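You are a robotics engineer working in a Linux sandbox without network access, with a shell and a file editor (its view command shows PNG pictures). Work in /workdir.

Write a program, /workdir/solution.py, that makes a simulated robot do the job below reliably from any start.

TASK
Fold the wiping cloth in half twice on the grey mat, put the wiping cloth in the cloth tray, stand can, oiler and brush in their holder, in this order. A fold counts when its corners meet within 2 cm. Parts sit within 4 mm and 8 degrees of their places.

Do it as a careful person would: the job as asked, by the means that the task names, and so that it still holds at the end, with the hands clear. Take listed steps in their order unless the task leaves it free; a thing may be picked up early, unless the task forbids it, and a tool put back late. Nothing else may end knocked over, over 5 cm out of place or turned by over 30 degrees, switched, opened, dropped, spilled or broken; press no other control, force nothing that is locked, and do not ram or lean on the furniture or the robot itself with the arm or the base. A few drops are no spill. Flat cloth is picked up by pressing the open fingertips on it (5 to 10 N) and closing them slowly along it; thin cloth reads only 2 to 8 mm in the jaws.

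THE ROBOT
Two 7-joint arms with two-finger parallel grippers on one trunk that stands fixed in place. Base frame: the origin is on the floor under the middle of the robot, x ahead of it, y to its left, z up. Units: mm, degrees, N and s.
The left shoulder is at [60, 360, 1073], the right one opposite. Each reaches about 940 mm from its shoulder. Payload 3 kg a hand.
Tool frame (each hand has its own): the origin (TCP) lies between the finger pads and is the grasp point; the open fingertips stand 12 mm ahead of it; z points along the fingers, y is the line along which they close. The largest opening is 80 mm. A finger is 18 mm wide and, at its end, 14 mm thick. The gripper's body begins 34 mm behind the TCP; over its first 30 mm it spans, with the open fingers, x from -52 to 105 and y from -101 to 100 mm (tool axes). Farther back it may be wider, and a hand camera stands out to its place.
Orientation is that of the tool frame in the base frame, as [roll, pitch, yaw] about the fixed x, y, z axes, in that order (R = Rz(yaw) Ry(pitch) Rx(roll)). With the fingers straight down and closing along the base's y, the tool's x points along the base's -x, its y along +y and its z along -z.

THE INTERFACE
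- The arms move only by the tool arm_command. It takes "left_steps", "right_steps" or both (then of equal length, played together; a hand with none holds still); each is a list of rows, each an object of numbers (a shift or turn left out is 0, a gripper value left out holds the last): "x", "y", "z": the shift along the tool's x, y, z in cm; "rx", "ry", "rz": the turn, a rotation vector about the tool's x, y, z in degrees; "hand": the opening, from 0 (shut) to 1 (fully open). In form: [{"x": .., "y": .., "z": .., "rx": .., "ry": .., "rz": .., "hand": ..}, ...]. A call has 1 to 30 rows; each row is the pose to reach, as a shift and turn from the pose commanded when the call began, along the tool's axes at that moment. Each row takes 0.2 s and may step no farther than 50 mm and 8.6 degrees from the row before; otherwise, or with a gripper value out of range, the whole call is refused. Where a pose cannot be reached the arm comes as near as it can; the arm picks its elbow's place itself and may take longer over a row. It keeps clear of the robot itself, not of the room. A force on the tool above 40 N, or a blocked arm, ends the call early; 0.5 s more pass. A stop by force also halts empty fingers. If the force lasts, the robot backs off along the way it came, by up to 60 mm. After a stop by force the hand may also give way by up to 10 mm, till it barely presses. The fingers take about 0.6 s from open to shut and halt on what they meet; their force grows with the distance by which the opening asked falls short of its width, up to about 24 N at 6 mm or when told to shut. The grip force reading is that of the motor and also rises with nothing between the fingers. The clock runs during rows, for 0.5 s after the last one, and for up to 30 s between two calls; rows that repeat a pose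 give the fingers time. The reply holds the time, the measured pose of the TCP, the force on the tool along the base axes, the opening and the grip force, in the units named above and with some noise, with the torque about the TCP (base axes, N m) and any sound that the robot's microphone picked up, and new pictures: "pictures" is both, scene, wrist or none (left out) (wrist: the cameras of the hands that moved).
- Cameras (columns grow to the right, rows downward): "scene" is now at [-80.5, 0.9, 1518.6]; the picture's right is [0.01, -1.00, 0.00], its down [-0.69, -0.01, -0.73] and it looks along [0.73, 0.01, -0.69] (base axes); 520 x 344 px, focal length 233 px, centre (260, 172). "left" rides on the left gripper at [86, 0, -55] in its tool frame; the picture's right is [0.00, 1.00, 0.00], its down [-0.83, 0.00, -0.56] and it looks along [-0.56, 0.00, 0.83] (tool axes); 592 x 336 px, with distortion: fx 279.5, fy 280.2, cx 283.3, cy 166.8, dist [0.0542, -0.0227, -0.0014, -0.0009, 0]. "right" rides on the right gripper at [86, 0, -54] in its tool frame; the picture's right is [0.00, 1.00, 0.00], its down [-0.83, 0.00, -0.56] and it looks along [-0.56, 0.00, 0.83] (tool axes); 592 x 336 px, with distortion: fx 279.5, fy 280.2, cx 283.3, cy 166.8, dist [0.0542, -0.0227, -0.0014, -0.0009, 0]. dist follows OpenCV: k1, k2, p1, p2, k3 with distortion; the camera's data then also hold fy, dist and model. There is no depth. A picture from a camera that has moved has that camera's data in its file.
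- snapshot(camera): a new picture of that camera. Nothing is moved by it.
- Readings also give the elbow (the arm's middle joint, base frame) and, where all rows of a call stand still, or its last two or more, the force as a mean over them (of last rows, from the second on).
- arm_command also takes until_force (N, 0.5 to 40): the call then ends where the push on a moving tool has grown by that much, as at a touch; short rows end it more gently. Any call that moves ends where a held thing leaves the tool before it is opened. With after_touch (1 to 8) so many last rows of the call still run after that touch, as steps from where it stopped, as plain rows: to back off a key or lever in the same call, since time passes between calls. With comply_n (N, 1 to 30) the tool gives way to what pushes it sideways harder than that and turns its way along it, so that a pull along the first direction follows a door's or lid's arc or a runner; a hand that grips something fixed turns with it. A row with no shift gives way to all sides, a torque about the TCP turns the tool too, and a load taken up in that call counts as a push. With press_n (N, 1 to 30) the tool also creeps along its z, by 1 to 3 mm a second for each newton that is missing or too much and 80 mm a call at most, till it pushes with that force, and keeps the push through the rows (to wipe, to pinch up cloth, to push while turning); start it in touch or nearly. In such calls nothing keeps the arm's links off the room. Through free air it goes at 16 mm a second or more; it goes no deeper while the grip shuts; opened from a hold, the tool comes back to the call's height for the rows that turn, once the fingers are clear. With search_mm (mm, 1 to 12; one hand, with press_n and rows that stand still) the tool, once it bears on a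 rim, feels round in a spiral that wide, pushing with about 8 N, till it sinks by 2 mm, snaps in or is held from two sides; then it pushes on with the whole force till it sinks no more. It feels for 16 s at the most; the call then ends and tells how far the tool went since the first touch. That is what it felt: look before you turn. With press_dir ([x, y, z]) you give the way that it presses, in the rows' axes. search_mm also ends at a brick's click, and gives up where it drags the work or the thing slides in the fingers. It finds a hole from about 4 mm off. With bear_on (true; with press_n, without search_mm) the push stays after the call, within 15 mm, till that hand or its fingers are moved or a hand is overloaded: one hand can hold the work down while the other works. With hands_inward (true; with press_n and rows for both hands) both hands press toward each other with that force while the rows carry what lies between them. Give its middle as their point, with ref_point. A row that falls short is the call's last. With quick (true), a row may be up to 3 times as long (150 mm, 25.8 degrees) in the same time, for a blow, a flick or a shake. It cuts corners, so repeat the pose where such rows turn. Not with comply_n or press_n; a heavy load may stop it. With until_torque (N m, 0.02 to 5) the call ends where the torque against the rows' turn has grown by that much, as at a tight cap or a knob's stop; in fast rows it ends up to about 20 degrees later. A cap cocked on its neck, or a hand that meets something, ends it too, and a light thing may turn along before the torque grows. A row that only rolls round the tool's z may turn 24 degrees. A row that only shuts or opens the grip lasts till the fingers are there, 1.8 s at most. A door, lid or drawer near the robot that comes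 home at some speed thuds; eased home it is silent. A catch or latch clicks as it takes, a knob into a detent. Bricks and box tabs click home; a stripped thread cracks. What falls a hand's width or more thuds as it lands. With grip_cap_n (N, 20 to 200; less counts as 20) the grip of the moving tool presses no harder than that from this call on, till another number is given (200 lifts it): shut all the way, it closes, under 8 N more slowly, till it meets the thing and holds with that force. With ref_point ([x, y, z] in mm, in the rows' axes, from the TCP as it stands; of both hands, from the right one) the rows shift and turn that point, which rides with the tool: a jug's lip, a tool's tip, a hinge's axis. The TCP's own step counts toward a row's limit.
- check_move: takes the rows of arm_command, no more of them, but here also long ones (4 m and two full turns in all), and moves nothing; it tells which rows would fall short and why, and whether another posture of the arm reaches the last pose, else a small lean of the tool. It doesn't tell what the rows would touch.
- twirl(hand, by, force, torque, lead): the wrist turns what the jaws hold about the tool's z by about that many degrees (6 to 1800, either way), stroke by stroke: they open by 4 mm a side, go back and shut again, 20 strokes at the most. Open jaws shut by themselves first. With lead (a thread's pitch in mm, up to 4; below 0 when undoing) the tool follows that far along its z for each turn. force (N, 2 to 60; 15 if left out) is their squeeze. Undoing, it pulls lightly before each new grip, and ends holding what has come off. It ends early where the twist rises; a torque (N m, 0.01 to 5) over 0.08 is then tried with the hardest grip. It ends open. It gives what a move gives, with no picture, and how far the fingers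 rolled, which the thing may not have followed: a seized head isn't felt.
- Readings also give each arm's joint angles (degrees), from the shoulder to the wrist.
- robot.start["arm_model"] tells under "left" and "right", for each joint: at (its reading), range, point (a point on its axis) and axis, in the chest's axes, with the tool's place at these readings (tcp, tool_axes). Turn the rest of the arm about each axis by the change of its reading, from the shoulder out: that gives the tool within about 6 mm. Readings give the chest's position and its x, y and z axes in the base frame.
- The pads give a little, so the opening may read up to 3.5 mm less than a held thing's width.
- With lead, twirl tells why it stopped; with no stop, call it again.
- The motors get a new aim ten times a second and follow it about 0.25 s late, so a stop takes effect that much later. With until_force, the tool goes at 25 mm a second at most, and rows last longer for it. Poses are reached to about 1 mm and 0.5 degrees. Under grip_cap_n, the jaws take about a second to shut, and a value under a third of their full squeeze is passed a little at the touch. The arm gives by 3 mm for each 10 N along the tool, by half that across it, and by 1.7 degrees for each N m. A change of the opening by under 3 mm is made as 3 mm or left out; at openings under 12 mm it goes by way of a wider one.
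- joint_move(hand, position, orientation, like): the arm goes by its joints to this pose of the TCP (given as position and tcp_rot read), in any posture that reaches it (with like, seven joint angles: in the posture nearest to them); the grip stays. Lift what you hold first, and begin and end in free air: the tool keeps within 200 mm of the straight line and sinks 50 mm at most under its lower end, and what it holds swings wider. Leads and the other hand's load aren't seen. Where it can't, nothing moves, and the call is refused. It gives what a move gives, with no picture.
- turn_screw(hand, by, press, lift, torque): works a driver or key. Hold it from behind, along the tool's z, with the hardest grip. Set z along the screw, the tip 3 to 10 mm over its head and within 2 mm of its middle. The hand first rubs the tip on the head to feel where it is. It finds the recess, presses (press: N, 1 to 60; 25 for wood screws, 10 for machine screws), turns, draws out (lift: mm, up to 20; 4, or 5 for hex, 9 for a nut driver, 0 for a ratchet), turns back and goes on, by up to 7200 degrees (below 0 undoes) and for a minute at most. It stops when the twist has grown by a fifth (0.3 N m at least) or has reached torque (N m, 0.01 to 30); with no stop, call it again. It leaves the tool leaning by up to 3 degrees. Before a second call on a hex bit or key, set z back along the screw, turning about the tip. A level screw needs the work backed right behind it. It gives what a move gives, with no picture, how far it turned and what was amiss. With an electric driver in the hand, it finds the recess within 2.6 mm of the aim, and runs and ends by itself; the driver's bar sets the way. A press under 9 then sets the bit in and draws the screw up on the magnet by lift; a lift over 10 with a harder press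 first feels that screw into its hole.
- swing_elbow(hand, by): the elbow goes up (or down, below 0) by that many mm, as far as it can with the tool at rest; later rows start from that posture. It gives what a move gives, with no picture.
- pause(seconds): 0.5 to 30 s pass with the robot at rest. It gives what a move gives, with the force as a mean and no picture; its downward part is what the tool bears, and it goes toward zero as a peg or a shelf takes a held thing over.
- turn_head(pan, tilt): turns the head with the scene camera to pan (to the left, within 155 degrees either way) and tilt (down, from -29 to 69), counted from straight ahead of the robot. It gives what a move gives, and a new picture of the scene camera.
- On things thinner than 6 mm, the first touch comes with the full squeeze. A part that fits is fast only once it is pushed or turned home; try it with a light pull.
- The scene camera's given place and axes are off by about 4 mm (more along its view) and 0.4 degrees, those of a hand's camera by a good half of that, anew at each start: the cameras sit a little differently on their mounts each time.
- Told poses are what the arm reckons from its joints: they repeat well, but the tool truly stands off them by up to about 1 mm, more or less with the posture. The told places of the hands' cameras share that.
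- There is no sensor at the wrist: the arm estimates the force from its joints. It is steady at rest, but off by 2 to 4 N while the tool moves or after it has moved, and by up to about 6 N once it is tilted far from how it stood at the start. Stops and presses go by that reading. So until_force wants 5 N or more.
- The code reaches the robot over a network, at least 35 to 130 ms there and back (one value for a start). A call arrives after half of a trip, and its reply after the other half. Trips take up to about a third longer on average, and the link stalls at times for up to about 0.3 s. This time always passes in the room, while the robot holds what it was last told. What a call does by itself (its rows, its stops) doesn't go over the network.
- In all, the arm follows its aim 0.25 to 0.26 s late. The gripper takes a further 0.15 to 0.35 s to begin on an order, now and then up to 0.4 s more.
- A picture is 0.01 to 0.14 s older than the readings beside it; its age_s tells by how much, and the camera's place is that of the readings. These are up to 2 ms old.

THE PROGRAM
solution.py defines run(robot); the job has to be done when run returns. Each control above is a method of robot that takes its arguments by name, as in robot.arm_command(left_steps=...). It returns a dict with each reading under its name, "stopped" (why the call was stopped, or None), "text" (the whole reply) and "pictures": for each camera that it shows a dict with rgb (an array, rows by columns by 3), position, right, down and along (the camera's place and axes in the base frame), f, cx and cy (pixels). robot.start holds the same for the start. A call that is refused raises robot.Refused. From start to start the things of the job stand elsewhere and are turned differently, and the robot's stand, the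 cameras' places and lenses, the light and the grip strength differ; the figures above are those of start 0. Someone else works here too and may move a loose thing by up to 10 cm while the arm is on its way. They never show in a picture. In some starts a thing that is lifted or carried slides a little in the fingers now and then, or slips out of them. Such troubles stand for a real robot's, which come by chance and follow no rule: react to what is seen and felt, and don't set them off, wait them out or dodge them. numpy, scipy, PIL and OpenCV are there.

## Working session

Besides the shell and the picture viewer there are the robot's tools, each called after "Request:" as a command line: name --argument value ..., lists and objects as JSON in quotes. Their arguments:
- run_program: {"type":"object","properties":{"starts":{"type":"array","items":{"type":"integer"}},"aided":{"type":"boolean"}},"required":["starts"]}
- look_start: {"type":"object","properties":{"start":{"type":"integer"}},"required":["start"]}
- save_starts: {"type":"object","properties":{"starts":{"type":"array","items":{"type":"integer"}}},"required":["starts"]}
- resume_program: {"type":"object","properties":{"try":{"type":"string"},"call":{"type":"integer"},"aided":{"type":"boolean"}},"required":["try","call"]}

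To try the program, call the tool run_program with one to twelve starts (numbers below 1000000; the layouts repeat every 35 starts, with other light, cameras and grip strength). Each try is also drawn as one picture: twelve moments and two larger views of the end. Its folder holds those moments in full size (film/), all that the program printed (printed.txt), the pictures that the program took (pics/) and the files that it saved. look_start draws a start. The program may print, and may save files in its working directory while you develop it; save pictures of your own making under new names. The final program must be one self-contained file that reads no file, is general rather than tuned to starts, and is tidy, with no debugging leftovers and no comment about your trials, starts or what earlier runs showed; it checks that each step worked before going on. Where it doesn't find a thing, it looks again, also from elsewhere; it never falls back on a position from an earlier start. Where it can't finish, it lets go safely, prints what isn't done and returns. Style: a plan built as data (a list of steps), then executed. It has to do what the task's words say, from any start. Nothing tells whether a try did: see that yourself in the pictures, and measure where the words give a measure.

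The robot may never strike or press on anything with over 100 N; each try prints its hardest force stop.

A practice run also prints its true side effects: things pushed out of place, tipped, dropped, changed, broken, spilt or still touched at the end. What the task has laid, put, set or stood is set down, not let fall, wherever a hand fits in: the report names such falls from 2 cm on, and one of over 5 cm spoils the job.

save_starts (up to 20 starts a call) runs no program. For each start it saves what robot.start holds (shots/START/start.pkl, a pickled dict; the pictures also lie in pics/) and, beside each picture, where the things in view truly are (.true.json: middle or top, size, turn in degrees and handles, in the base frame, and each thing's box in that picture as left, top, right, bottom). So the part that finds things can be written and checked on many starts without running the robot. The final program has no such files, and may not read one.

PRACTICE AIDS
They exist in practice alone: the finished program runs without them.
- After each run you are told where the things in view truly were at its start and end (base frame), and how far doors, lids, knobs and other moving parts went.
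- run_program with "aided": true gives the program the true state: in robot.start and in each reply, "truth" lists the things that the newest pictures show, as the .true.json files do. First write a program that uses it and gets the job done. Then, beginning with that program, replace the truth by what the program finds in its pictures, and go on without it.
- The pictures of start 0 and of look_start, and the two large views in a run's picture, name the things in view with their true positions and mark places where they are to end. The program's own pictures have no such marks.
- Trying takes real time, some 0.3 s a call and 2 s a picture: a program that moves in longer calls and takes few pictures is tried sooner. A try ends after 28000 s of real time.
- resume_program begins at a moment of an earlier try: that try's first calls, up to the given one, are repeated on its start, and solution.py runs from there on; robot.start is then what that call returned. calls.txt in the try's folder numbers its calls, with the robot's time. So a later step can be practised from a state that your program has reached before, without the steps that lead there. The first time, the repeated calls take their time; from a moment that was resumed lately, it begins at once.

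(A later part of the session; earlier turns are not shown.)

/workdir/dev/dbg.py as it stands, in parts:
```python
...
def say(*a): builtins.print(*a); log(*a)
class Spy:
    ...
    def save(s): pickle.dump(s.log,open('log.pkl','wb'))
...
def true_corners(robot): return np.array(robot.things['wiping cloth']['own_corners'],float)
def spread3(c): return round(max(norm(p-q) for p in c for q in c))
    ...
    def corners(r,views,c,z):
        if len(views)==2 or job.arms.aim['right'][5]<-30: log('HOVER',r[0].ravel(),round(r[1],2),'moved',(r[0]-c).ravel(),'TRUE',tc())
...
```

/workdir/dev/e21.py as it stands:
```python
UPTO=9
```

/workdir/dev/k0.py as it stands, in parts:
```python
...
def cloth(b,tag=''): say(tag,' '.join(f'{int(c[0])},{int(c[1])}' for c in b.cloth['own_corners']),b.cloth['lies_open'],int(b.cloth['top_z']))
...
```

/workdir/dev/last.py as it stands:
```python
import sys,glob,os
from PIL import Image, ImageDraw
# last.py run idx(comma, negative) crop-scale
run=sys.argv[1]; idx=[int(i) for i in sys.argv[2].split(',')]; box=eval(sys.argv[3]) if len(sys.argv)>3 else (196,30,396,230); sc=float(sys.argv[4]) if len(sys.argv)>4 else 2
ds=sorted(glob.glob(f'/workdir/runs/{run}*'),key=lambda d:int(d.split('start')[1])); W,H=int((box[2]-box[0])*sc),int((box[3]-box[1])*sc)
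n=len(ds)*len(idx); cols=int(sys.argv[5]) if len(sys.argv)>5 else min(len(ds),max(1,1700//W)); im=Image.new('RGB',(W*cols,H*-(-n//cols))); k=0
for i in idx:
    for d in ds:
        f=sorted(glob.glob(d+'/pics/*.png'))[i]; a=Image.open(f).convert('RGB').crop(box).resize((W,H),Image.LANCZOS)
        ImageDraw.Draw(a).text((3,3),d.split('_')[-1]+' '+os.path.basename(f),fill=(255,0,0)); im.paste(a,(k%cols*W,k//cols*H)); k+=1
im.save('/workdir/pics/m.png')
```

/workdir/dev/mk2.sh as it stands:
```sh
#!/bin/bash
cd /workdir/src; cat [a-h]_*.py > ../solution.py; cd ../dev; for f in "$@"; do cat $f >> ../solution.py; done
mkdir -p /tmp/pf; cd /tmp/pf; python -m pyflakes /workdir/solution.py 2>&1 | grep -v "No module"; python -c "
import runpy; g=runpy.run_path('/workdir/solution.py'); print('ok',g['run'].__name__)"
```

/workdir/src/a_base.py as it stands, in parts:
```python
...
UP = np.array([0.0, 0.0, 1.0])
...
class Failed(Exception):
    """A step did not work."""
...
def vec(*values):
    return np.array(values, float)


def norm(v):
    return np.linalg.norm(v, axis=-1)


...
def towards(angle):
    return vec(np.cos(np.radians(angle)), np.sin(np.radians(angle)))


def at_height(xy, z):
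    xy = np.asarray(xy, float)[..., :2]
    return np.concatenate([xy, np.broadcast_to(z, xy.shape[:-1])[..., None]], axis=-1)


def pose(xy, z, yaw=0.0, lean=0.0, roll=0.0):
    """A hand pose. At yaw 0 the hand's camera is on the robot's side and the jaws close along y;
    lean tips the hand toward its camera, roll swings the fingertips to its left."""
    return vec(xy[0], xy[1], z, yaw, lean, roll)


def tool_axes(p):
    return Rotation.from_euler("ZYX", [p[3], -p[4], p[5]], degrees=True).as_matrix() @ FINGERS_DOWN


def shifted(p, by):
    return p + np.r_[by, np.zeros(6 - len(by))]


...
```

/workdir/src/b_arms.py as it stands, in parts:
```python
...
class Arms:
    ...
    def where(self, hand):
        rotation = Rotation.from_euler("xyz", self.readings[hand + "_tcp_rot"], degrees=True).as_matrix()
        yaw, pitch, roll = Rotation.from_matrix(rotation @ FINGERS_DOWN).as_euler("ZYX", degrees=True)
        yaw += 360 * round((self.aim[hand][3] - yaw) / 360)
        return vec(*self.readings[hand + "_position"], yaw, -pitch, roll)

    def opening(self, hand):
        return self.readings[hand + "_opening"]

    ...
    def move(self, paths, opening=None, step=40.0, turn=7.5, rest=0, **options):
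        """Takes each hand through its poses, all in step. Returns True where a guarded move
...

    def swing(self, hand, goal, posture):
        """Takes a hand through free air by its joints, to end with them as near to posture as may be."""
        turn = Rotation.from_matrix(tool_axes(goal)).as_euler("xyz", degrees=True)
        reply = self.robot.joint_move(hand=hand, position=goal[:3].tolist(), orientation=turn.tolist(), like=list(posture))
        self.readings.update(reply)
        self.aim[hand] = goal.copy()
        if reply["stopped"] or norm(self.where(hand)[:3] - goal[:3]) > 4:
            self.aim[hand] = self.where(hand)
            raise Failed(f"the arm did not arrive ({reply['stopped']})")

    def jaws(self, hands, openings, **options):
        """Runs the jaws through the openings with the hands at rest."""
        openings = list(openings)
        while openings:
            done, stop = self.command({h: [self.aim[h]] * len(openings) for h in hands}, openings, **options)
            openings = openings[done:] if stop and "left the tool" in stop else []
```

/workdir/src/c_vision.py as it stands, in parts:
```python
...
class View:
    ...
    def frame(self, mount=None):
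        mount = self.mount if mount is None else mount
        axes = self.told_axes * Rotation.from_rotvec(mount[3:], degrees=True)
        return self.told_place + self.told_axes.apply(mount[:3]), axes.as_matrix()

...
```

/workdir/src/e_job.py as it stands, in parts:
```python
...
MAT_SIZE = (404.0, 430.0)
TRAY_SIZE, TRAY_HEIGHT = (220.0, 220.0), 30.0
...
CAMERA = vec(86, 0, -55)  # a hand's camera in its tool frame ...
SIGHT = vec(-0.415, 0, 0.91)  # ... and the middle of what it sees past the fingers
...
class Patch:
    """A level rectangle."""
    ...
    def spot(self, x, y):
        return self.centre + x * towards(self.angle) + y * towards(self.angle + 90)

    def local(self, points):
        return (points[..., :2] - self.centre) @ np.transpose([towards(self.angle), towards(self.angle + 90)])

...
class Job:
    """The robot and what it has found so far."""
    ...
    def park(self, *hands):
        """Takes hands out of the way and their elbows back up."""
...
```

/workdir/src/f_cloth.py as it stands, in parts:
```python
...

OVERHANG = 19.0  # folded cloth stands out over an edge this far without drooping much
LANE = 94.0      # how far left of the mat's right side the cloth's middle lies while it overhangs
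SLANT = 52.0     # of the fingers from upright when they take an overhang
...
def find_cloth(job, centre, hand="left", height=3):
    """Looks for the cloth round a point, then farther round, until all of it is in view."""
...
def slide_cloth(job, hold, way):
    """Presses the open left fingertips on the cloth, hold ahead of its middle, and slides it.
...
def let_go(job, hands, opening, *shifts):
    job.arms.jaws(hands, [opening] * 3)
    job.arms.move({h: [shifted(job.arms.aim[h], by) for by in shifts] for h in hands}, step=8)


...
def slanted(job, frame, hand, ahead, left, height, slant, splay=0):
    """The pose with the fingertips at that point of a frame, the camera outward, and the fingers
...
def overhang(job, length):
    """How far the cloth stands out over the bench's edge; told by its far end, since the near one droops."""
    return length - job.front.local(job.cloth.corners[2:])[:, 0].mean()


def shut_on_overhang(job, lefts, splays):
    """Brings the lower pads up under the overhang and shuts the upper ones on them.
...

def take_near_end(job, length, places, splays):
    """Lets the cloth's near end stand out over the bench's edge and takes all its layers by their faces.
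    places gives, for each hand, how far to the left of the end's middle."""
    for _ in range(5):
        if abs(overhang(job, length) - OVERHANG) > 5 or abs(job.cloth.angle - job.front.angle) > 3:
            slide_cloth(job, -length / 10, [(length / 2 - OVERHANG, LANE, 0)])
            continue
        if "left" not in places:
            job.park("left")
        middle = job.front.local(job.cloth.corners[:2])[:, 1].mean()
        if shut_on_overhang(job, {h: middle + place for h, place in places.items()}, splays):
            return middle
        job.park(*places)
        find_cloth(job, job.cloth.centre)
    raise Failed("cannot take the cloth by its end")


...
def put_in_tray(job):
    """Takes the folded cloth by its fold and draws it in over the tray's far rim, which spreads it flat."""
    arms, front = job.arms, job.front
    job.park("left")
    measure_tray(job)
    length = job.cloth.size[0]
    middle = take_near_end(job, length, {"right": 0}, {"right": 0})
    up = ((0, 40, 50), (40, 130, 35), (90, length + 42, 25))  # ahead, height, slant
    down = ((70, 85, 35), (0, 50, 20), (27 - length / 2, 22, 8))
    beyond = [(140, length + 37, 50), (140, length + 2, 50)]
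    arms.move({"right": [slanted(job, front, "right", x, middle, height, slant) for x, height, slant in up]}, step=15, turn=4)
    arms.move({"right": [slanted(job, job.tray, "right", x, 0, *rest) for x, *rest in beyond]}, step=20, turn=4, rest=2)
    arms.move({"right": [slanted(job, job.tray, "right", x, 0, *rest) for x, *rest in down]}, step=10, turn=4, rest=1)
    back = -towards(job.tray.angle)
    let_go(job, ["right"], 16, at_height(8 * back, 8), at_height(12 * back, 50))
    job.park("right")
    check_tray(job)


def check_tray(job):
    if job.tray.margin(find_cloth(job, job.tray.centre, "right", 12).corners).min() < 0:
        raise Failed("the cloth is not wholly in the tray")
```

Request:
resume_program --try "029_start22" --call 67

```text
start 22: the program ran to its end; ended at 154 s after 2 calls; force stops 0; side effects: none; picture: runs/030_start22/film.png
truly, at the start (base frame, mm): wiping cloth middle [765.0, 195.0, 742.0], its own corners [[604.0, 327.0, 741.0], [633.0, 33.0, 741.0], [926.0, 79.0, 741.0], [899.0, 343.0, 741.0]], 95% lying open; grey mat top [760.0, 200.0, 740.0], turned -90.0 degrees; cloth tray top [818.0, -135.0, 744.0], turned -90.0 degrees; cleaner can middle [661.0, -312.0, 802.0], turned -125.0 degrees; oiler middle [728.0, -278.0, 792.0], turned -84.0 degrees; dusting brush middle [771.0, -357.0, 799.0], turned -107.0 degrees
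truly, at the end (base frame, mm): wiping cloth middle [678.0, 75.0, 741.0], its own corners [[529.0, 6.0, 739.0], [827.0, 3.0, 743.0], [826.0, 7.0, 741.0], [528.0, 9.0, 736.0]], 51% lying open; grey mat top [760.0, 200.0, 740.0], turned -90.0 degrees; cloth tray top [818.0, -135.0, 744.0], turned -90.0 degrees; cleaner can middle [661.0, -312.0, 802.0], turned -125.0 degrees; oiler middle [728.0, -278.0, 792.0], turned -84.0 degrees; dusting brush middle [771.0, -357.0, 799.0], turned -107.0 degrees
[20.3, 31.3, 3.8, 59.4, 4.4, 103.0, 24.3] [655.8, 84.4, 1158.0] [495.54963138 141.61879396 977.38343717 -91.57626414   1.23116765
  52.01693705]
0 ok [-32.9, -13.3, 58.0, 145.6, -123.5, 11.4, 58.2] 154.5
```

```bash
cd /workdir/src; python - <<'EOF'
import re
p='b_arms.py'; s=open(p).read()
old=s[s.index('    def swing('):s.index('    def jaws(')]
new='''    def swing(self, hand, goal, posture):
        """Takes a hand through free air by its joints, to end with them as near to posture as may be.
        Where no way is found, it tries again from nearer the goal."""
        turn = Rotation.from_matrix(tool_axes(goal)).as_euler("xyz", degrees=True).tolist()
        for _ in range(6):
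            try:
                reply = self.robot.joint_move(hand=hand, position=goal[:3].tolist(), orientation=turn, like=list(posture))
            except self.robot.Refused:
                self.move({hand: shifted(self.aim[hand], (goal - self.aim[hand])[:3] / 4 + 15 * UP)})
                continue
            self.readings.update(reply)
            self.aim[hand] = goal.copy()
            if not reply["stopped"] and norm(self.where(hand)[:3] - goal[:3]) < 4:
                return
            self.aim[hand] = self.where(hand)
            if reply["stopped"]:
                break
        raise Failed("the arm finds no way to its next posture")

'''
s=s.replace(old,new); open(p,'w').write(s)
p='f_cloth.py'; s=open(p).read()
s=s.replace('''OVERHANG = 19.0  # folded cloth stands out over an edge this far without drooping much
''','''OVERHANG = {2: 19.0, 4: 24.0}  # how far so many layers of cloth stand out over an edge without drooping much
''')
s=s.replace('''def take_near_end(job, length, places, splays):''','''def take_near_end(job, length, layers, places, splays):''')
s=s.replace('''        if abs(overhang(job, length) - OVERHANG) > 5 or abs(job.cloth.angle - job.front.angle) > 3:
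            slide_cloth(job, -length / 10, [(length / 2 - OVERHANG, LANE, 0)])''','''        if abs(overhang(job, length) - OVERHANG[layers]) > 5 or abs(job.cloth.angle - job.front.angle) > 3:
            slide_cloth(job, -length / 10, [(length / 2 - OVERHANG[layers], LANE, 0)])''')
s=s.replace('take_near_end(job, length, places, splays)\n    flap','take_near_end(job, length, 2, places, splays)\n    flap')
s=s.replace('take_near_end(job, length, {"right": 0}, {"right": 0})','take_near_end(job, length, 4, {"right": 0}, {"right": 0})')
s=s.replace('slanted(job, job.tray, "right", x, 0, *rest)','slanted(job, job.tray, "right", x, 3.5, *rest)')
s=s.replace('(27 - length / 2, 22, 8)','(30 - length / 2, 22, 8)')
open(p,'w').write(s)
EOF
cd ../dev; ./mk2.sh dbg.py e21.py
```

```text
ok run
```

Request:
run_program --starts '[12,13,15,22,1,2,3,4,5,6,7,8]' --aided true

```text
start 12: the program ran to its end; ended at 275 s after 107 calls; force stops 0; side effects: none; picture: runs/031_start12/film.png
truly, at the start (base frame, mm): wiping cloth middle [765.0, 195.0, 742.0], its own corners [[604.0, 327.0, 741.0], [633.0, 33.0, 741.0], [926.0, 79.0, 741.0], [899.0, 343.0, 741.0]], 95% lying open; grey mat top [760.0, 200.0, 740.0], turned -90.0 degrees; cloth tray top [818.0, -135.0, 744.0], turned -90.0 degrees; cleaner can middle [626.0, -275.0, 802.0], turned -117.0 degrees; oiler middle [839.0, -296.0, 792.0], turned -81.0 degrees; dusting brush middle [744.0, -302.0, 799.0], turned -112.0 degrees
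truly, at the end (base frame, mm): wiping cloth middle [813.0, -130.0, 749.0], its own corners [[884.0, -202.0, 745.0], [886.0, -174.0, 745.0], [880.0, -145.0, 745.0], [882.0, -202.0, 748.0]], 25% lying open; grey mat top [760.0, 200.0, 740.0], turned -90.0 degrees; cloth tray top [818.0, -135.0, 744.0], turned -90.0 degrees; cleaner can middle [626.0, -275.0, 802.0], turned -117.0 degrees; oiler middle [839.0, -296.0, 792.0], turned -81.0 degrees; dusting brush middle [744.0, -302.0, 799.0], turned -112.0 degrees
fold 5 fold 8 put  57 [550.1 -16.2]

start 13: the program ran to its end; ended at 267 s after 106 calls; force stops 0; side effects: none; picture: runs/031_start13/film.png
truly, at the start (base frame, mm): wiping cloth middle [765.0, 195.0, 742.0], its own corners [[604.0, 327.0, 741.0], [633.0, 33.0, 741.0], [926.0, 79.0, 741.0], [899.0, 343.0, 741.0]], 95% lying open; grey mat top [760.0, 200.0, 740.0], turned -90.0 degrees; cloth tray top [818.0, -135.0, 744.0], turned -90.0 degrees; cleaner can middle [667.0, -315.0, 802.0], turned -75.0 degrees; oiler middle [729.0, -295.0, 792.0], turned -84.0 degrees; dusting brush middle [820.0, -296.0, 799.0], turned -110.0 degrees
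truly, at the end (base frame, mm): wiping cloth middle [813.0, -135.0, 747.0], its own corners [[886.0, -204.0, 748.0], [887.0, -206.0, 747.0], [883.0, -205.0, 745.0], [883.0, -203.0, 750.0]], 25% lying open; grey mat top [760.0, 200.0, 740.0], turned -90.0 degrees; cloth tray top [818.0, -135.0, 744.0], turned -90.0 degrees; cleaner can middle [667.0, -315.0, 802.0], turned -75.0 degrees; oiler middle [729.0, -295.0, 792.0], turned -84.0 degrees; dusting brush middle [820.0, -296.0, 799.0], turned -110.0 degrees
fold 4 fold 7 put  6 [550.3 -14.6]

start 15: the program ran to its end; ended at 265 s after 106 calls; force stops 0; side effects: none; picture: runs/031_start15/film.png
truly, at the start (base frame, mm): wiping cloth middle [765.0, 195.0, 742.0], its own corners [[604.0, 327.0, 741.0], [633.0, 33.0, 741.0], [926.0, 79.0, 741.0], [899.0, 343.0, 741.0]], 95% lying open; grey mat top [760.0, 200.0, 740.0], turned -90.0 degrees; cloth tray top [818.0, -135.0, 744.0], turned -90.0 degrees; cleaner can middle [666.0, -292.0, 802.0], turned -66.0 degrees; oiler middle [717.0, -353.0, 792.0], turned -80.0 degrees; dusting brush middle [766.0, -354.0, 799.0], turned -57.0 degrees; cloth tray middle [818.0, -135.0, 755.0], turned -90.0 degrees
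truly, at the end (base frame, mm): wiping cloth middle [821.0, -137.0, 750.0], its own corners [[892.0, -203.0, 748.0], [893.0, -203.0, 746.0], [889.0, -204.0, 745.0], [889.0, -204.0, 750.0]], 25% lying open; grey mat top [760.0, 200.0, 740.0], turned -90.0 degrees; cloth tray top [818.0, -135.0, 744.0], turned -90.0 degrees; cleaner can middle [666.0, -292.0, 802.0], turned -66.0 degrees; oiler middle [717.0, -353.0, 792.0], turned -80.0 degrees; dusting brush middle [766.0, -354.0, 799.0], turned -57.0 degrees
fold 4 fold 6 put  6 [549.6 -13.7]

start 22: the program ran to its end; ended at 259 s after 106 calls; force stops 0; side effects: none; picture: runs/031_start22/film.png
truly, at the start (base frame, mm): wiping cloth middle [765.0, 195.0, 742.0], its own corners [[604.0, 327.0, 741.0], [633.0, 33.0, 741.0], [926.0, 79.0, 741.0], [899.0, 343.0, 741.0]], 95% lying open; grey mat top [760.0, 200.0, 740.0], turned -90.0 degrees; cloth tray top [818.0, -135.0, 744.0], turned -90.0 degrees; cleaner can middle [661.0, -312.0, 802.0], turned -125.0 degrees; oiler middle [728.0, -278.0, 792.0], turned -84.0 degrees; dusting brush middle [771.0, -357.0, 799.0], turned -107.0 degrees
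truly, at the end (base frame, mm): wiping cloth middle [813.0, -134.0, 748.0], its own corners [[885.0, -205.0, 748.0], [885.0, -204.0, 747.0], [882.0, -199.0, 745.0], [881.0, -205.0, 750.0]], 25% lying open; grey mat top [760.0, 200.0, 740.0], turned -90.0 degrees; cloth tray top [818.0, -135.0, 744.0], turned -90.0 degrees; cleaner can middle [661.0, -312.0, 802.0], turned -125.0 degrees; oiler middle [728.0, -278.0, 792.0], turned -84.0 degrees; dusting brush middle [771.0, -357.0, 799.0], turned -107.0 degrees
fold 4 fold 6 put  8 [550. -15.]

start 1: the program ran to its end; ended at 272 s after 106 calls; force stops 0; side effects: none; picture: runs/031_start1/film.png
truly, at the start (base frame, mm): wiping cloth middle [765.0, 195.0, 742.0], its own corners [[604.0, 327.0, 741.0], [633.0, 33.0, 741.0], [926.0, 79.0, 741.0], [899.0, 343.0, 741.0]], 95% lying open; grey mat top [760.0, 200.0, 740.0], turned -90.0 degrees; cloth tray top [818.0, -135.0, 744.0], turned -90.0 degrees; cleaner can middle [628.0, -323.0, 802.0], turned -94.0 degrees; oiler middle [731.0, -333.0, 792.0], turned -125.0 degrees; dusting brush middle [849.0, -315.0, 799.0], turned -89.0 degrees; cloth tray middle [818.0, -135.0, 755.0], turned -90.0 degrees
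truly, at the end (base frame, mm): wiping cloth middle [818.0, -134.0, 750.0], its own corners [[890.0, -202.0, 748.0], [892.0, -201.0, 747.0], [889.0, -199.0, 745.0], [887.0, -202.0, 750.0]], 26% lying open; grey mat top [760.0, 200.0, 740.0], turned -90.0 degrees; cloth tray top [818.0, -135.0, 744.0], turned -90.0 degrees; cleaner can middle [628.0, -323.0, 802.0], turned -94.0 degrees; oiler middle [731.0, -333.0, 792.0], turned -125.0 degrees; dusting brush middle [849.0, -315.0, 799.0], turned -89.0 degrees
fold 5 fold 9 put  6 [549.5 -15.6]

start 2: the program ran to its end; ended at 263 s after 106 calls; force stops 0; side effects: none; picture: runs/031_start2/film.png
truly, at the start (base frame, mm): wiping cloth middle [765.0, 195.0, 742.0], its own corners [[604.0, 327.0, 741.0], [633.0, 33.0, 741.0], [926.0, 79.0, 741.0], [899.0, 343.0, 741.0]], 95% lying open; grey mat top [760.0, 200.0, 740.0], turned -90.0 degrees; cloth tray top [818.0, -135.0, 744.0], turned -90.0 degrees; cleaner can middle [600.0, -264.0, 802.0], turned -120.0 degrees; oiler middle [651.0, -328.0, 792.0], turned -87.0 degrees; dusting brush middle [716.0, -311.0, 799.0], turned -97.0 degrees; cloth tray middle [818.0, -135.0, 755.0], turned -90.0 degrees
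truly, at the end (base frame, mm): wiping cloth middle [820.0, -134.0, 750.0], its own corners [[891.0, -203.0, 746.0], [890.0, -204.0, 745.0], [886.0, -172.0, 745.0], [890.0, -202.0, 748.0]], 26% lying open; grey mat top [760.0, 200.0, 740.0], turned -90.0 degrees; cloth tray top [818.0, -135.0, 744.0], turned -90.0 degrees; cleaner can middle [600.0, -264.0, 802.0], turned -120.0 degrees; oiler middle [651.0, -328.0, 792.0], turned -87.0 degrees; dusting brush middle [716.0, -311.0, 799.0], turned -97.0 degrees
fold 4 fold 6 put  32 [549.8 -16.9]

start 3: the program ran to its end; ended at 271 s after 106 calls; force stops 0; side effects: none; picture: runs/031_start3/film.png
truly, at the start (base frame, mm): wiping cloth middle [765.0, 195.0, 742.0], its own corners [[604.0, 327.0, 741.0], [633.0, 33.0, 741.0], [926.0, 79.0, 741.0], [899.0, 343.0, 741.0]], 95% lying open; grey mat top [760.0, 200.0, 740.0], turned -90.0 degrees; cloth tray top [818.0, -135.0, 744.0], turned -90.0 degrees; cleaner can middle [596.0, -336.0, 802.0], turned -70.0 degrees; oiler middle [828.0, -326.0, 792.0], turned -91.0 degrees; dusting brush middle [704.0, -327.0, 799.0], turned -98.0 degrees; cloth tray middle [818.0, -135.0, 755.0], turned -90.0 degrees
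truly, at the end (base frame, mm): wiping cloth middle [822.0, -138.0, 750.0], its own corners [[895.0, -206.0, 748.0], [895.0, -206.0, 747.0], [890.0, -205.0, 745.0], [893.0, -206.0, 750.0]], 24% lying open; grey mat top [760.0, 200.0, 740.0], turned -90.0 degrees; cloth tray top [818.0, -135.0, 744.0], turned -90.0 degrees; cleaner can middle [596.0, -336.0, 802.0], turned -70.0 degrees; oiler middle [828.0, -326.0, 792.0], turned -91.0 degrees; dusting brush middle [704.0, -327.0, 799.0], turned -98.0 degrees
fold 6 fold 6 put  6 [550.3 -16.5]

start 4: the program ran to its end; ended at 273 s after 106 calls; force stops 0; side effects: none; picture: runs/031_start4/film.png
truly, at the start (base frame, mm): wiping cloth middle [765.0, 195.0, 742.0], its own corners [[604.0, 327.0, 741.0], [633.0, 33.0, 741.0], [926.0, 79.0, 741.0], [899.0, 343.0, 741.0]], 95% lying open; grey mat top [760.0, 200.0, 740.0], turned -90.0 degrees; cloth tray top [818.0, -135.0, 744.0], turned -90.0 degrees; cleaner can middle [586.0, -308.0, 802.0], turned -89.0 degrees; oiler middle [734.0, -287.0, 792.0], turned -116.0 degrees; dusting brush middle [706.0, -337.0, 799.0], turned -56.0 degrees; cloth tray middle [818.0, -135.0, 755.0], turned -90.0 degrees
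truly, at the end (base frame, mm): wiping cloth middle [817.0, -132.0, 752.0], its own corners [[889.0, -201.0, 745.0], [890.0, -173.0, 745.0], [882.0, -142.0, 745.0], [886.0, -201.0, 747.0]], 25% lying open; grey mat top [760.0, 200.0, 740.0], turned -90.0 degrees; cloth tray top [818.0, -135.0, 744.0], turned -90.0 degrees; cleaner can middle [586.0, -308.0, 802.0], turned -89.0 degrees; oiler middle [734.0, -287.0, 792.0], turned -116.0 degrees; dusting brush middle [706.0, -337.0, 799.0], turned -56.0 degrees
fold 6 fold 8 put  59 [549.8 -14.9]

start 5: the program ran to its end; ended at 262 s after 106 calls; force stops 0; side effects: none; picture: runs/031_start5/film.png
truly, at the start (base frame, mm): wiping cloth middle [765.0, 195.0, 742.0], its own corners [[604.0, 327.0, 741.0], [633.0, 33.0, 741.0], [926.0, 79.0, 741.0], [899.0, 343.0, 741.0]], 95% lying open; grey mat top [760.0, 200.0, 740.0], turned -90.0 degrees; cloth tray top [818.0, -135.0, 744.0], turned -90.0 degrees; cleaner can middle [646.0, -328.0, 802.0], turned -85.0 degrees; oiler middle [732.0, -332.0, 792.0], turned -68.0 degrees; dusting brush middle [739.0, -285.0, 799.0], turned -76.0 degrees
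truly, at the end (base frame, mm): wiping cloth middle [818.0, -136.0, 750.0], its own corners [[890.0, -204.0, 748.0], [890.0, -203.0, 747.0], [887.0, -201.0, 745.0], [887.0, -203.0, 750.0]], 26% lying open; grey mat top [760.0, 200.0, 740.0], turned -90.0 degrees; cloth tray top [818.0, -135.0, 744.0], turned -90.0 degrees; cleaner can middle [646.0, -328.0, 802.0], turned -85.0 degrees; oiler middle [732.0, -332.0, 792.0], turned -68.0 degrees; dusting brush middle [739.0, -285.0, 799.0], turned -76.0 degrees
fold 5 fold 6 put  5 [551.  -15.2]

start 6: the program ran to its end; ended at 267 s after 106 calls; force stops 0; side effects: none; picture: runs/031_start6/film.png
truly, at the start (base frame, mm): wiping cloth middle [765.0, 195.0, 742.0], its own corners [[604.0, 327.0, 741.0], [633.0, 33.0, 741.0], [926.0, 79.0, 741.0], [899.0, 343.0, 741.0]], 95% lying open; grey mat top [760.0, 200.0, 740.0], turned -90.0 degrees; cloth tray top [818.0, -135.0, 744.0], turned -90.0 degrees; cleaner can middle [593.0, -320.0, 802.0], turned -77.0 degrees; oiler middle [790.0, -349.0, 792.0], turned -107.0 degrees; dusting brush middle [780.0, -280.0, 799.0], turned -112.0 degrees; cloth tray middle [818.0, -135.0, 755.0], turned -90.0 degrees
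truly, at the end (base frame, mm): wiping cloth middle [811.0, -131.0, 748.0], its own corners [[885.0, -200.0, 747.0], [883.0, -199.0, 746.0], [879.0, -201.0, 745.0], [881.0, -200.0, 750.0]], 27% lying open; grey mat top [760.0, 200.0, 740.0], turned -90.0 degrees; cloth tray top [818.0, -135.0, 744.0], turned -90.0 degrees; cleaner can middle [593.0, -320.0, 802.0], turned -77.0 degrees; oiler middle [790.0, -349.0, 792.0], turned -107.0 degrees; dusting brush middle [780.0, -280.0, 799.0], turned -112.0 degrees
fold 4 fold 9 put  6 [550.  -16.2]

start 7: the program ran to its end; ended at 263 s after 106 calls; force stops 0; side effects: none; picture: runs/031_start7/film.png
truly, at the start (base frame, mm): wiping cloth middle [765.0, 195.0, 742.0], its own corners [[604.0, 327.0, 741.0], [633.0, 33.0, 741.0], [926.0, 79.0, 741.0], [899.0, 343.0, 741.0]], 95% lying open; grey mat top [760.0, 200.0, 740.0], turned -90.0 degrees; cloth tray top [818.0, -135.0, 744.0], turned -90.0 degrees; cleaner can middle [611.0, -287.0, 802.0], turned -114.0 degrees; oiler middle [692.0, -314.0, 792.0], turned -59.0 degrees; dusting brush middle [764.0, -346.0, 799.0], turned -54.0 degrees
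truly, at the end (base frame, mm): wiping cloth middle [815.0, -135.0, 748.0], its own corners [[886.0, -204.0, 747.0], [887.0, -204.0, 746.0], [885.0, -206.0, 745.0], [884.0, -203.0, 750.0]], 25% lying open; grey mat top [760.0, 200.0, 740.0], turned -90.0 degrees; cloth tray top [818.0, -135.0, 744.0], turned -90.0 degrees; cleaner can middle [611.0, -287.0, 802.0], turned -114.0 degrees; oiler middle [692.0, -314.0, 792.0], turned -59.0 degrees; dusting brush middle [764.0, -346.0, 799.0], turned -54.0 degrees
fold 4 fold 8 put  6 [550.3 -14. ]

start 8: the program ran to its end; ended at 261 s after 106 calls; force stops 0; side effects: none; picture: runs/031_start8/film.png
truly, at the start (base frame, mm): wiping cloth middle [765.0, 195.0, 742.0], its own corners [[604.0, 327.0, 741.0], [633.0, 33.0, 741.0], [926.0, 79.0, 741.0], [899.0, 343.0, 741.0]], 95% lying open; grey mat top [760.0, 200.0, 740.0], turned -90.0 degrees; cloth tray top [818.0, -135.0, 744.0], turned -90.0 degrees; cleaner can middle [646.0, -303.0, 802.0], turned -76.0 degrees; oiler middle [798.0, -352.0, 792.0], turned -103.0 degrees; dusting brush middle [818.0, -302.0, 799.0], turned -71.0 degrees; cloth tray middle [818.0, -135.0, 755.0], turned -90.0 degrees
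truly, at the end (base frame, mm): wiping cloth middle [816.0, -134.0, 749.0], its own corners [[890.0, -201.0, 748.0], [891.0, -201.0, 747.0], [889.0, -199.0, 745.0], [887.0, -200.0, 750.0]], 25% lying open; grey mat top [760.0, 200.0, 740.0], turned -90.0 degrees; cloth tray top [818.0, -135.0, 744.0], turned -90.0 degrees; cleaner can middle [646.0, -303.0, 802.0], turned -76.0 degrees; oiler middle [798.0, -352.0, 792.0], turned -103.0 degrees; dusting brush middle [818.0, -302.0, 799.0], turned -71.0 degrees
fold 4 fold 7 put  5 [549.3 -12.9]
```

```bash
cd /workdir/runs; for d in 031_start*; do echo == $d $(grep -E "OVER " $d/log.txt | tail -1 | cut -c1-20) $(grep -E "shut_on_overhang (True|False)" $d/log.txt | tail -1) $(tail -1 $d/printed.txt); done; grep "STEP put" -A45 031_start12/log.txt | cut -c1-200 | tail -24; cd ../dev; python last.py 031 -1 "(196,40,396,230)" 1.4 6
```

```text
== 031_start1 HOVER [528.4 161. 5 shut_on_overhang True [(79.9, 0.1), (7.5, 8.8)] fold 5 fold 9 put 6 [549.5 -15.6]
== 031_start12 HOVER [529.4 158.5 5 shut_on_overhang True [(80.1, 0.0), (6.4, 12.6)] fold 5 fold 8 put 57 [550.1 -16.2]
== 031_start13 HOVER [528.8 156.1 5 shut_on_overhang True [(79.5, 0.1), (6.0, 15.1)] fold 4 fold 7 put 6 [550.3 -14.6]
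== 031_start15 HOVER [527.1 160.3 5 shut_on_overhang True [(80.1, 0.1), (5.1, 28.9)] fold 4 fold 6 put 6 [549.6 -13.7]
== 031_start2 HOVER [528.2 155. 5 shut_on_overhang True [(79.2, 0.0), (4.9, 21.7)] fold 4 fold 6 put 32 [549.8 -16.9]
== 031_start22 HOVER [524.6 154.4 5 shut_on_overhang True [(80.1, 0.1), (5.3, 19.6)] fold 4 fold 6 put 8 [550. -15.]
== 031_start3 HOVER [529.3 155.3 5 shut_on_overhang True [(80.0, 0.0), (5.2, 21.7)] fold 6 fold 6 put 6 [550.3 -16.5]
== 031_start4 HOVER [528.4 159.6 5 shut_on_overhang True [(80.1, 0.1), (5.2, 29.8)] fold 6 fold 8 put 59 [549.8 -14.9]
== 031_start5 HOVER [526.4 156.5 5 shut_on_overhang True [(80.0, 0.1), (5.0, 30.1)] fold 5 fold 6 put 5 [551. -15.2]
== 031_start6 HOVER [524.3 152.3 5 shut_on_overhang True [(80.0, 0.1), (4.4, 40.0)] fold 4 fold 9 put 6 [550. -16.2]
== 031_start7 HOVER [530.1 159.6 5 shut_on_overhang True [(79.8, 0.1), (6.8, 9.8)] fold 4 fold 8 put 6 [550.3 -14. ]
== 031_start8 HOVER [529.5 159.9 5 shut_on_overhang True [(79.6, 0.1), (6.2, 14.6)] fold 4 fold 7 put 5 [549.3 -12.9]
[92] put_in_tray>take_near_end>park>swing t=226.2  
[93] take_near_end>g>shut_on_overhang>swing t=229.3  
[94] g>shut_on_overhang>cloth_unmoved>picture t=None right 
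      ['taken']
   fit [529.36, 158.53, 525.78, 3.79, 675.73, 5.1, 676.61, 153.4] 0.92
HOVER [529.4 158.5 525.8   3.8 675.7   5.1 676.6 153.4] 0.92 moved [ 2.2  4.   2.2 -0.1  2.1 -0.   2.7  0.1] TRUE [671   5 744 676   5 743 675  10 741 668   8 746]
[95] g>shut_on_overhang t=232.7  | r [500.1  79.6 744.8  90.2  -0.  -52.1] F[1.6, -1.9, 1.5] o=55.7 g=0.0 
[96] g>shut_on_overhang t=236.1  | r [554.1  79.2 766.9  90.2  -0.  -52. ] F[0.5, -2.6, -0.5] o=55.7 g=0.0 
[97] take_near_end>g>shut_on_overhang t=239.6  | r [539.2  78.8 751.6  90.3   0.1 -52.2] F[2.7, -2.9, 3.4] o=6.4 g=12.6 
shut_on_overhang True [(80.1, 0.0), (6.4, 12.6)]
[98] put_in_tray t=243.4  | r [635.2  78.9 938.4  90.   -0.  -25.1] F[-0.8, -1.2, -0.1] o=4.2 g=42.5 
[99] put_in_tray t=248.7  | r [ 947.  -131.9  894.4   90.    -0.1  -49.9] F[0.9, -1.8, 1.2] o=4.4 g=43.2 
[100] put_in_tray t=254.1  | r [ 771.4 -131.   773.4   90.    -0.1   -8. ] F[2.1, -0.8, 2.0] o=4.2 g=43.1 
[101] put_in_tray>let_go>jaws t=255.8  | r [ 771.8 -130.9  772.4   90.    -0.1   -8.1] F[0.7, -0.7, 1.5] o=16.1 g=0.1 
[102] put_in_tray>let_go t=258.1  | r [ 760.1 -131.2  822.8   90.    -0.1   -8.1] F[-0.1, -2.1, 0.2] o=16.1 g=0.1 
[103] park>travel t=262.1  | r [ 450.  -429.5 1049.3    0.     0.1    0.2] F[0.1, 0.7, 0.4] o=16.1 g=0.0 
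[104] put_in_tray>park>swing t=267.2  
[105] look>travel t=270.7  | r [ 688.4 -169.8 1156.7    0.2  -15.     0. ] F[-0.4, -0.1, 2.3] o=16.1 g=0.1 
[106] g>find_cloth>look>picture t=None right 
      ['taken']
   fit [735.79, -57.07, 748.9, -195.48, 880.94, -203.54, 880.37, -57.49] 0.89
CLOTH [ 735.8  -57.1  748.9 -195.5  880.9 -203.5  880.4  -57.5] [138.4 142.4] 0.5 TRUE [ 884 -202  745  886 -174  745  880 -145  745  882 -202  748]
[107] withdraw>park>swing t=274.9  
fold 5 fold 8 put  57 [550.1 -16.2]
```

View /workdir/pics/m.png

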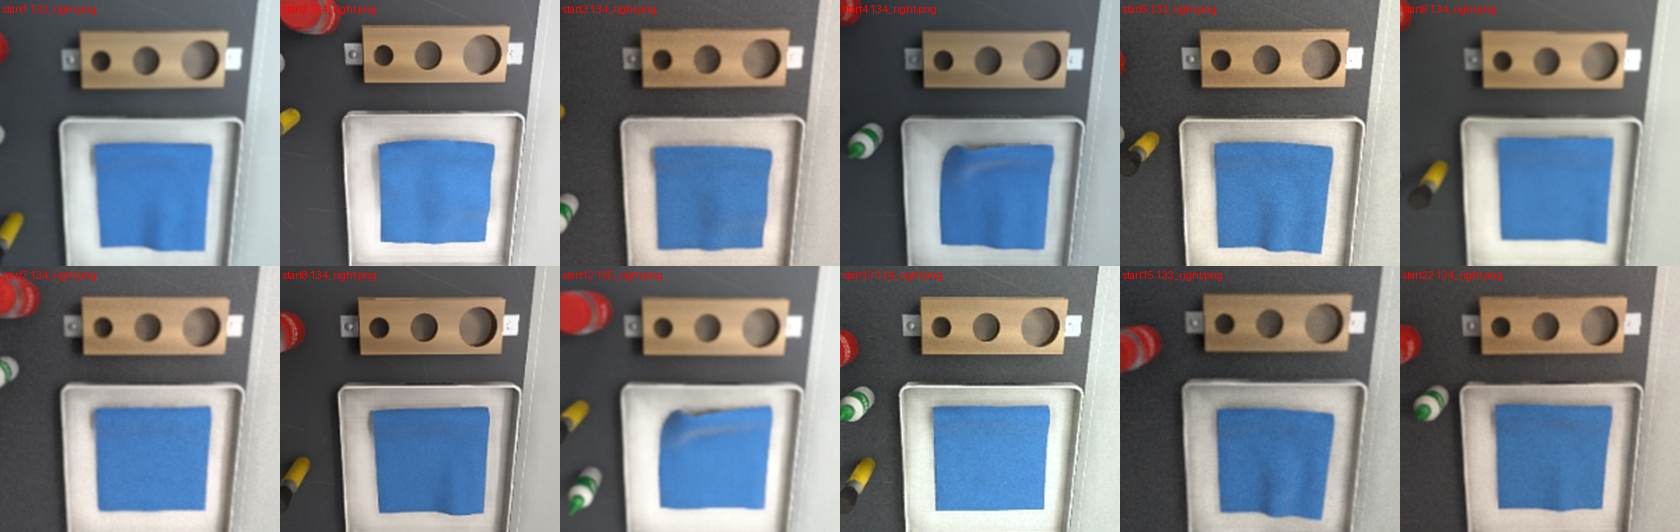

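```bash
cd /workdir/dev; cat > e23.py <<'EOF'
def resumed(robot):
    robot=Spy(robot); job=Job(robot); job.z=740.
    job.front=Patch(vec(550,-15.),0,(0,0)); job.mat=Patch(vec(760,200),0,MAT_SIZE); job.tray=Patch(vec(818,-135.),0,TRAY_SIZE)
    return robot,job
def run(robot):
    robot,job=resumed(robot); arms=job.arms; front=job.front; length=146
    middle=front.local(arms.where('right'))[1]
    def cam(target,yaw,lean,d):
        goal = pose((0, 0), 0, yaw, lean); goal[:3] = target - tool_axes(goal) @ (CAMERA + d * SIGHT); return goal
    def snap(tag):
        robot.snapshot(camera='left'); robot.snapshot(camera='scene'); say(tag,(true_corners(robot)-arms.where('right')[:3]).astype(int).tolist())
    arms.move({'left':cam(vec(720,-20,830),-90,45,330)})
    up = ((0, 40, 50), (40, 130, 35), (90, length + 42, 25))
    for x,h,s in up:
        arms.move({"right": slanted(job, front, "right", x, middle, h, s)}, step=15, turn=4); snap(h)
    arms.move({'left':cam(vec(880,-135,820),-60,45,400)})
    for x,h,s in [(140, length + 37, 50), (140, length + 2, 50),(105,116,42),(70, 85, 35), (0, 50, 20)]:
        arms.move({"right": slanted(job, job.tray, "right", x, 3.5,h,s)}, step=20, turn=4); snap(h)
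EOF
./mk2.sh dbg.py e23.py; sed -n 95,98p ../runs/031_start12/calls.txt;  sed -n 94,98p ../runs/031_start4/calls.txt; grep -n "shut_on_overhang True" -B1 ../runs/031_start{4,2,13}/log.txt | cut -c1-120
```

```text
ok run
95 232.7 s arm_command
96 236.1 s arm_command
97 239.6 s arm_command
98 243.4 s arm_command
94 231.2 s arm_command
95 234.6 s arm_command
96 238.1 s arm_command
97 241.9 s arm_command
98 247.2 s arm_command
../runs/031_start4/log.txt-114-[72] take_near_end>g>shut_on_overhang t=168.3  | l [539.9 144.7 754.4 -91.6   1.3  52.4] 
../runs/031_start4/log.txt:115:shut_on_overhang True [(2.6, 42.5), (2.6, 30.7)]
--
../runs/031_start4/log.txt-155-[96] take_near_end>g>shut_on_overhang t=238.1  | r [538.9  81.4 752.6  90.    0.1 -52.1] 
../runs/031_start4/log.txt:156:shut_on_overhang True [(80.1, 0.1), (5.2, 29.8)]
--
../runs/031_start2/log.txt-114-[72] take_near_end>g>shut_on_overhang t=164.0  | l [539.4 138.7 753.2 -91.8   1.3  52.4] 
../runs/031_start2/log.txt:115:shut_on_overhang True [(3.2, 10.4), (3.1, 10.5)]
--
../runs/031_start2/log.txt-155-[96] take_near_end>g>shut_on_overhang t=228.5  | r [538.7  77.4 752.2  90.1   0.1 -52. ] 
../runs/031_start2/log.txt:156:shut_on_overhang True [(79.2, 0.0), (4.9, 21.7)]
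--
../runs/031_start13/log.txt-114-[72] take_near_end>g>shut_on_overhang t=166.9  | l [538.5 145.3 752.2 -91.4   1.1  52. ]
../runs/031_start13/log.txt:115:shut_on_overhang True [(3.6, 10.8), (3.3, 10.0)]
--
../runs/031_start13/log.txt-155-[96] take_near_end>g>shut_on_overhang t=232.6  | r [539.5  79.6 751.5  89.8   0.2 -52.1]
../runs/031_start13/log.txt:156:shut_on_overhang True [(79.5, 0.1), (6.0, 15.1)]
```

Request:
resume_program --try "031_start12" --call 97 --aided true

```text
start 12: the program crashed; ended at 252 s after 11 calls; force stops 1, the hardest at 40 N; side effects: ck cloth is still touched; picture: runs/032_start12/film.png
truly, at the start (base frame, mm): wiping cloth middle [765.0, 195.0, 742.0], its own corners [[604.0, 327.0, 741.0], [633.0, 33.0, 741.0], [926.0, 79.0, 741.0], [899.0, 343.0, 741.0]], 95% lying open; grey mat top [760.0, 200.0, 740.0], turned -90.0 degrees; cloth tray top [818.0, -135.0, 744.0], turned -90.0 degrees; cleaner can middle [626.0, -275.0, 802.0], turned -117.0 degrees; oiler middle [839.0, -296.0, 792.0], turned -81.0 degrees; dusting brush middle [744.0, -302.0, 799.0], turned -112.0 degrees
truly, at the end (base frame, mm): wiping cloth middle [640.0, 78.0, 875.0], its own corners [[635.0, 34.0, 800.0], [626.0, 39.0, 794.0], [620.0, 40.0, 796.0], [646.0, 25.0, 806.0]], 10% lying open; grey mat top [760.0, 200.0, 740.0], turned -90.0 degrees; cloth tray top [818.0, -135.0, 744.0], turned -90.0 degrees; cleaner can middle [626.0, -275.0, 802.0], turned -117.0 degrees; oiler middle [839.0, -296.0, 792.0], turned -81.0 degrees; dusting brush middle [744.0, -302.0, 799.0], turned -112.0 degrees; cloth tray middle [818.0, -135.0, 755.0], turned -90.0 degrees
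40 [[112, -75, -43], [116, -76, -44], [115, -71, -46], [110, -72, -41]]
130 [[5, -44, -136], [2, -48, -138], [-4, -44, -138], [9, -43, -132]]
188 [[-1, -42, -137], [-13, -37, -144], [-19, -35, -141], [10, -53, -132]]
Traceback (most recent call last):
  File "solution.py", line 1332, in run
    arms.move({'left':cam(vec(880,-135,820),-60,45,400)})
    ~~~~~~~~~^^^^^^^^^^^^^^^^^^^^^^^^^^^^^^^^^^^^^^^^^^^^
  File "solution.py", line 160, in move
    raise Failed(f"the arm was stopped ({stop})")
<run_path>.Failed: the arm was stopped (stopped in row 4 (right hand): the force on the tool passed its limit at 40 N (the readings are from after the stop) (hand on the other arm); the commanded pose is now the measured one)
```

```bash
cd /workdir/dev; ls ../runs/032_start12/pics | tail; python - <<'EOF'
import glob
from PIL import Image
fs=sorted(glob.glob('/workdir/runs/032_start12/pics/*.png'))[-6:]
im=Image.new('RGB',(592*3,680))
for i,f in enumerate(fs):
    a=Image.open(f).convert('RGB')
    if 'scene' in f: a=a.crop((160,90,360,204)).resize((592,336),Image.LANCZOS)
    im.paste(a,(i//2*592,i%2*340))
im.save('/workdir/pics/m.png')
EOF
```

```text
129_scene.json
129_scene.png
131_left.json
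131_left.png
132_scene.json
132_scene.png
134_left.json
134_left.png
135_scene.json
135_scene.png
```

View /workdir/pics/m.png

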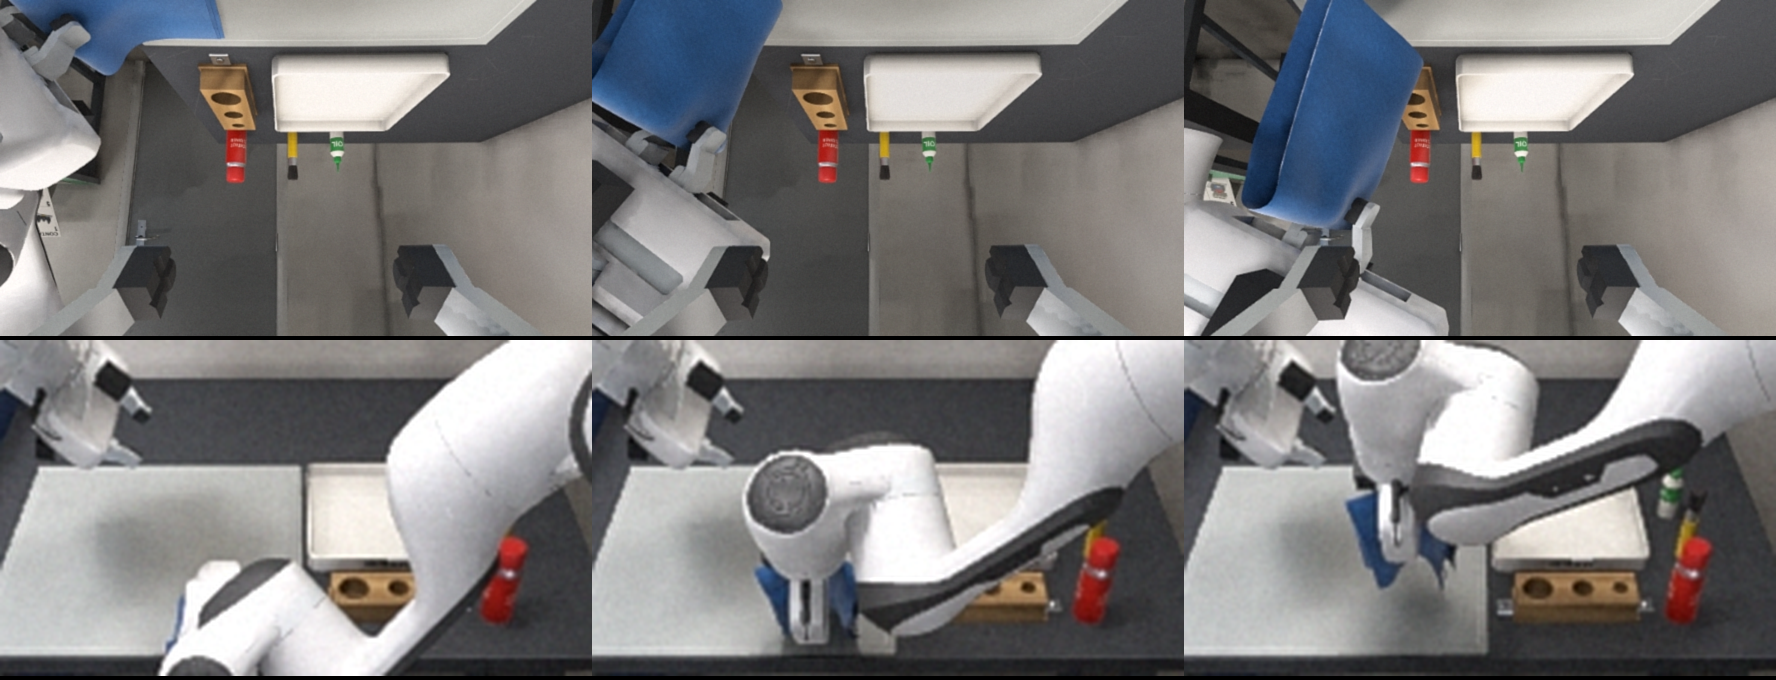

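```bash
cd /workdir/dev; cat > res.py <<'EOF'
def resumed(robot):
    robot=Spy(robot); job=Job(robot); job.z=740.
    job.front=Patch(vec(550,-15.),0,(0,0)); job.mat=Patch(vec(760,200),0,MAT_SIZE); job.tray=Patch(vec(818,-135.),0,TRAY_SIZE)
    return robot,job
def cam(target,yaw,lean,d):
    goal = pose((0, 0), 0, yaw, lean); goal[:3] = target - tool_axes(goal) @ (CAMERA + d * SIGHT); return goal
def sl(job,frame,x,y,h,slant,splay=0,turn=0):
    return slanted(job,Patch(frame.spot(x,y),frame.angle+turn,(0,0)),'right',0,0,h,slant,splay)
EOF
cat > e24.py <<'EOF'
def run(robot):
    robot,job=resumed(robot); arms=job.arms; front=job.front; length=146
    def snap(tag):
        robot.snapshot(camera='left'); robot.snapshot(camera='scene'); say(tag,(true_corners(robot)-arms.where('right')[:3]).astype(int).tolist())
    find_cloth(job,vec(600,80),'right')
    y=front.local(job.cloth.corners[0])[1]-17
    say(shut_on_overhang(job,{'right':y},{'right':0}),arms.opening('right'))
    arms.move({'left':[pose((650,430),1050),pose((680,400),900,-100,50)]})
    arms.move({'right':[sl(job,front,0,y,40,50),sl(job,front,35,y-35,120,35,20,-20),sl(job,front,70,y-70,235,20,40,-45)]},step=15,turn=4,rest=2); snap('hang')
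    arms.move({'left':pose((720,330),880,-80,55)})
    arms.move({'right':[sl(job,job.tray,76,-76,235,20,40,-45),sl(job,job.tray,76,-76,180,20,40,-45)]},step=20,turn=4,rest=2); snap('touch')
    arms.move({'right':[sl(job,job.tray,20,-18,110,20,30,-35)]},step=10,turn=4); snap('mid')
    arms.move({'right':[sl(job,job.tray,-25,29,55,16,14,-18),sl(job,job.tray,-51,57,22,8,0,0)]},step=10,turn=4,rest=1); snap('end')
    back = -towards(job.tray.angle)
    let_go(job, ["right"], 16, at_height(8 * back, 8), at_height(12 * back, 50))
    job.park("right"); check_tray(job); say(spread3(true_corners(robot)),job.cloth.corners.ravel())
EOF
./mk2.sh dbg.py res.py e24.py; cat > film.py <<'EOF'
import glob,sys
from PIL import Image, ImageDraw
# film.py run n : last n pictures
d=sorted(glob.glob(f'/workdir/runs/{sys.argv[1]}*'))[0]; fs=sorted(glob.glob(d+'/pics/*.png'))[-int(sys.argv[2]):]
if len(sys.argv)>3: fs=[f for f in fs if any(k in f for k in sys.argv[3].split(','))]
cols=3; W,H=592,336; im=Image.new('RGB',(W*cols,H*-(-len(fs)//cols)))
for i,f in enumerate(fs):
    a=Image.open(f).convert('RGB')
    if 'scene' in f: a=a.crop((190,90,390,204)).resize((W,H),Image.LANCZOS)
    else: a=a.rotate(180)
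    ImageDraw.Draw(a).text((3,3),f[-13:],fill=(255,0,0)); im.paste(a,(i%cols*W,i//cols*H))
im.save('/workdir/pics/m.png')
EOF
```

```text
ok run
```

Request:
resume_program --try "031_start12" --call 92 --aided true

```text
start 12: the program ran to its end; ended at 289 s after 27 calls; force stops 0; side effects: none; picture: runs/033_start12/film.png
truly, at the start (base frame, mm): wiping cloth middle [765.0, 195.0, 742.0], its own corners [[604.0, 327.0, 741.0], [633.0, 33.0, 741.0], [926.0, 79.0, 741.0], [899.0, 343.0, 741.0]], 95% lying open; grey mat top [760.0, 200.0, 740.0], turned -90.0 degrees; cloth tray top [818.0, -135.0, 744.0], turned -90.0 degrees; cleaner can middle [626.0, -275.0, 802.0], turned -117.0 degrees; oiler middle [839.0, -296.0, 792.0], turned -81.0 degrees; dusting brush middle [744.0, -302.0, 799.0], turned -112.0 degrees
truly, at the end (base frame, mm): wiping cloth middle [802.0, -141.0, 752.0], its own corners [[873.0, -210.0, 747.0], [873.0, -211.0, 745.0], [868.0, -213.0, 745.0], [867.0, -212.0, 751.0]], 24% lying open; grey mat top [760.0, 200.0, 740.0], turned -90.0 degrees; cloth tray top [818.0, -135.0, 744.0], turned -90.0 degrees; cleaner can middle [626.0, -275.0, 802.0], turned -117.0 degrees; oiler middle [839.0, -296.0, 792.0], turned -81.0 degrees; dusting brush middle [744.0, -302.0, 799.0], turned -112.0 degrees; cloth tray middle [818.0, -135.0, 755.0], turned -90.0 degrees
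True 6.6
hang [[6, -20, -185], [4, -18, -188], [-3, -13, -186], [2, -25, -181]]
touch [[7, -19, -184], [4, -14, -184], [0, -15, -184], [4, -27, -180]]
mid [[66, -80, -114], [57, -69, -115], [53, -73, -115], [62, -85, -114]]
end [[109, -131, -26], [109, -132, -28], [104, -134, -28], [105, -132, -22]]
9 [ 726.   -59.5  742.2 -205.   867.4 -212.7  878.4  -79.9]
```

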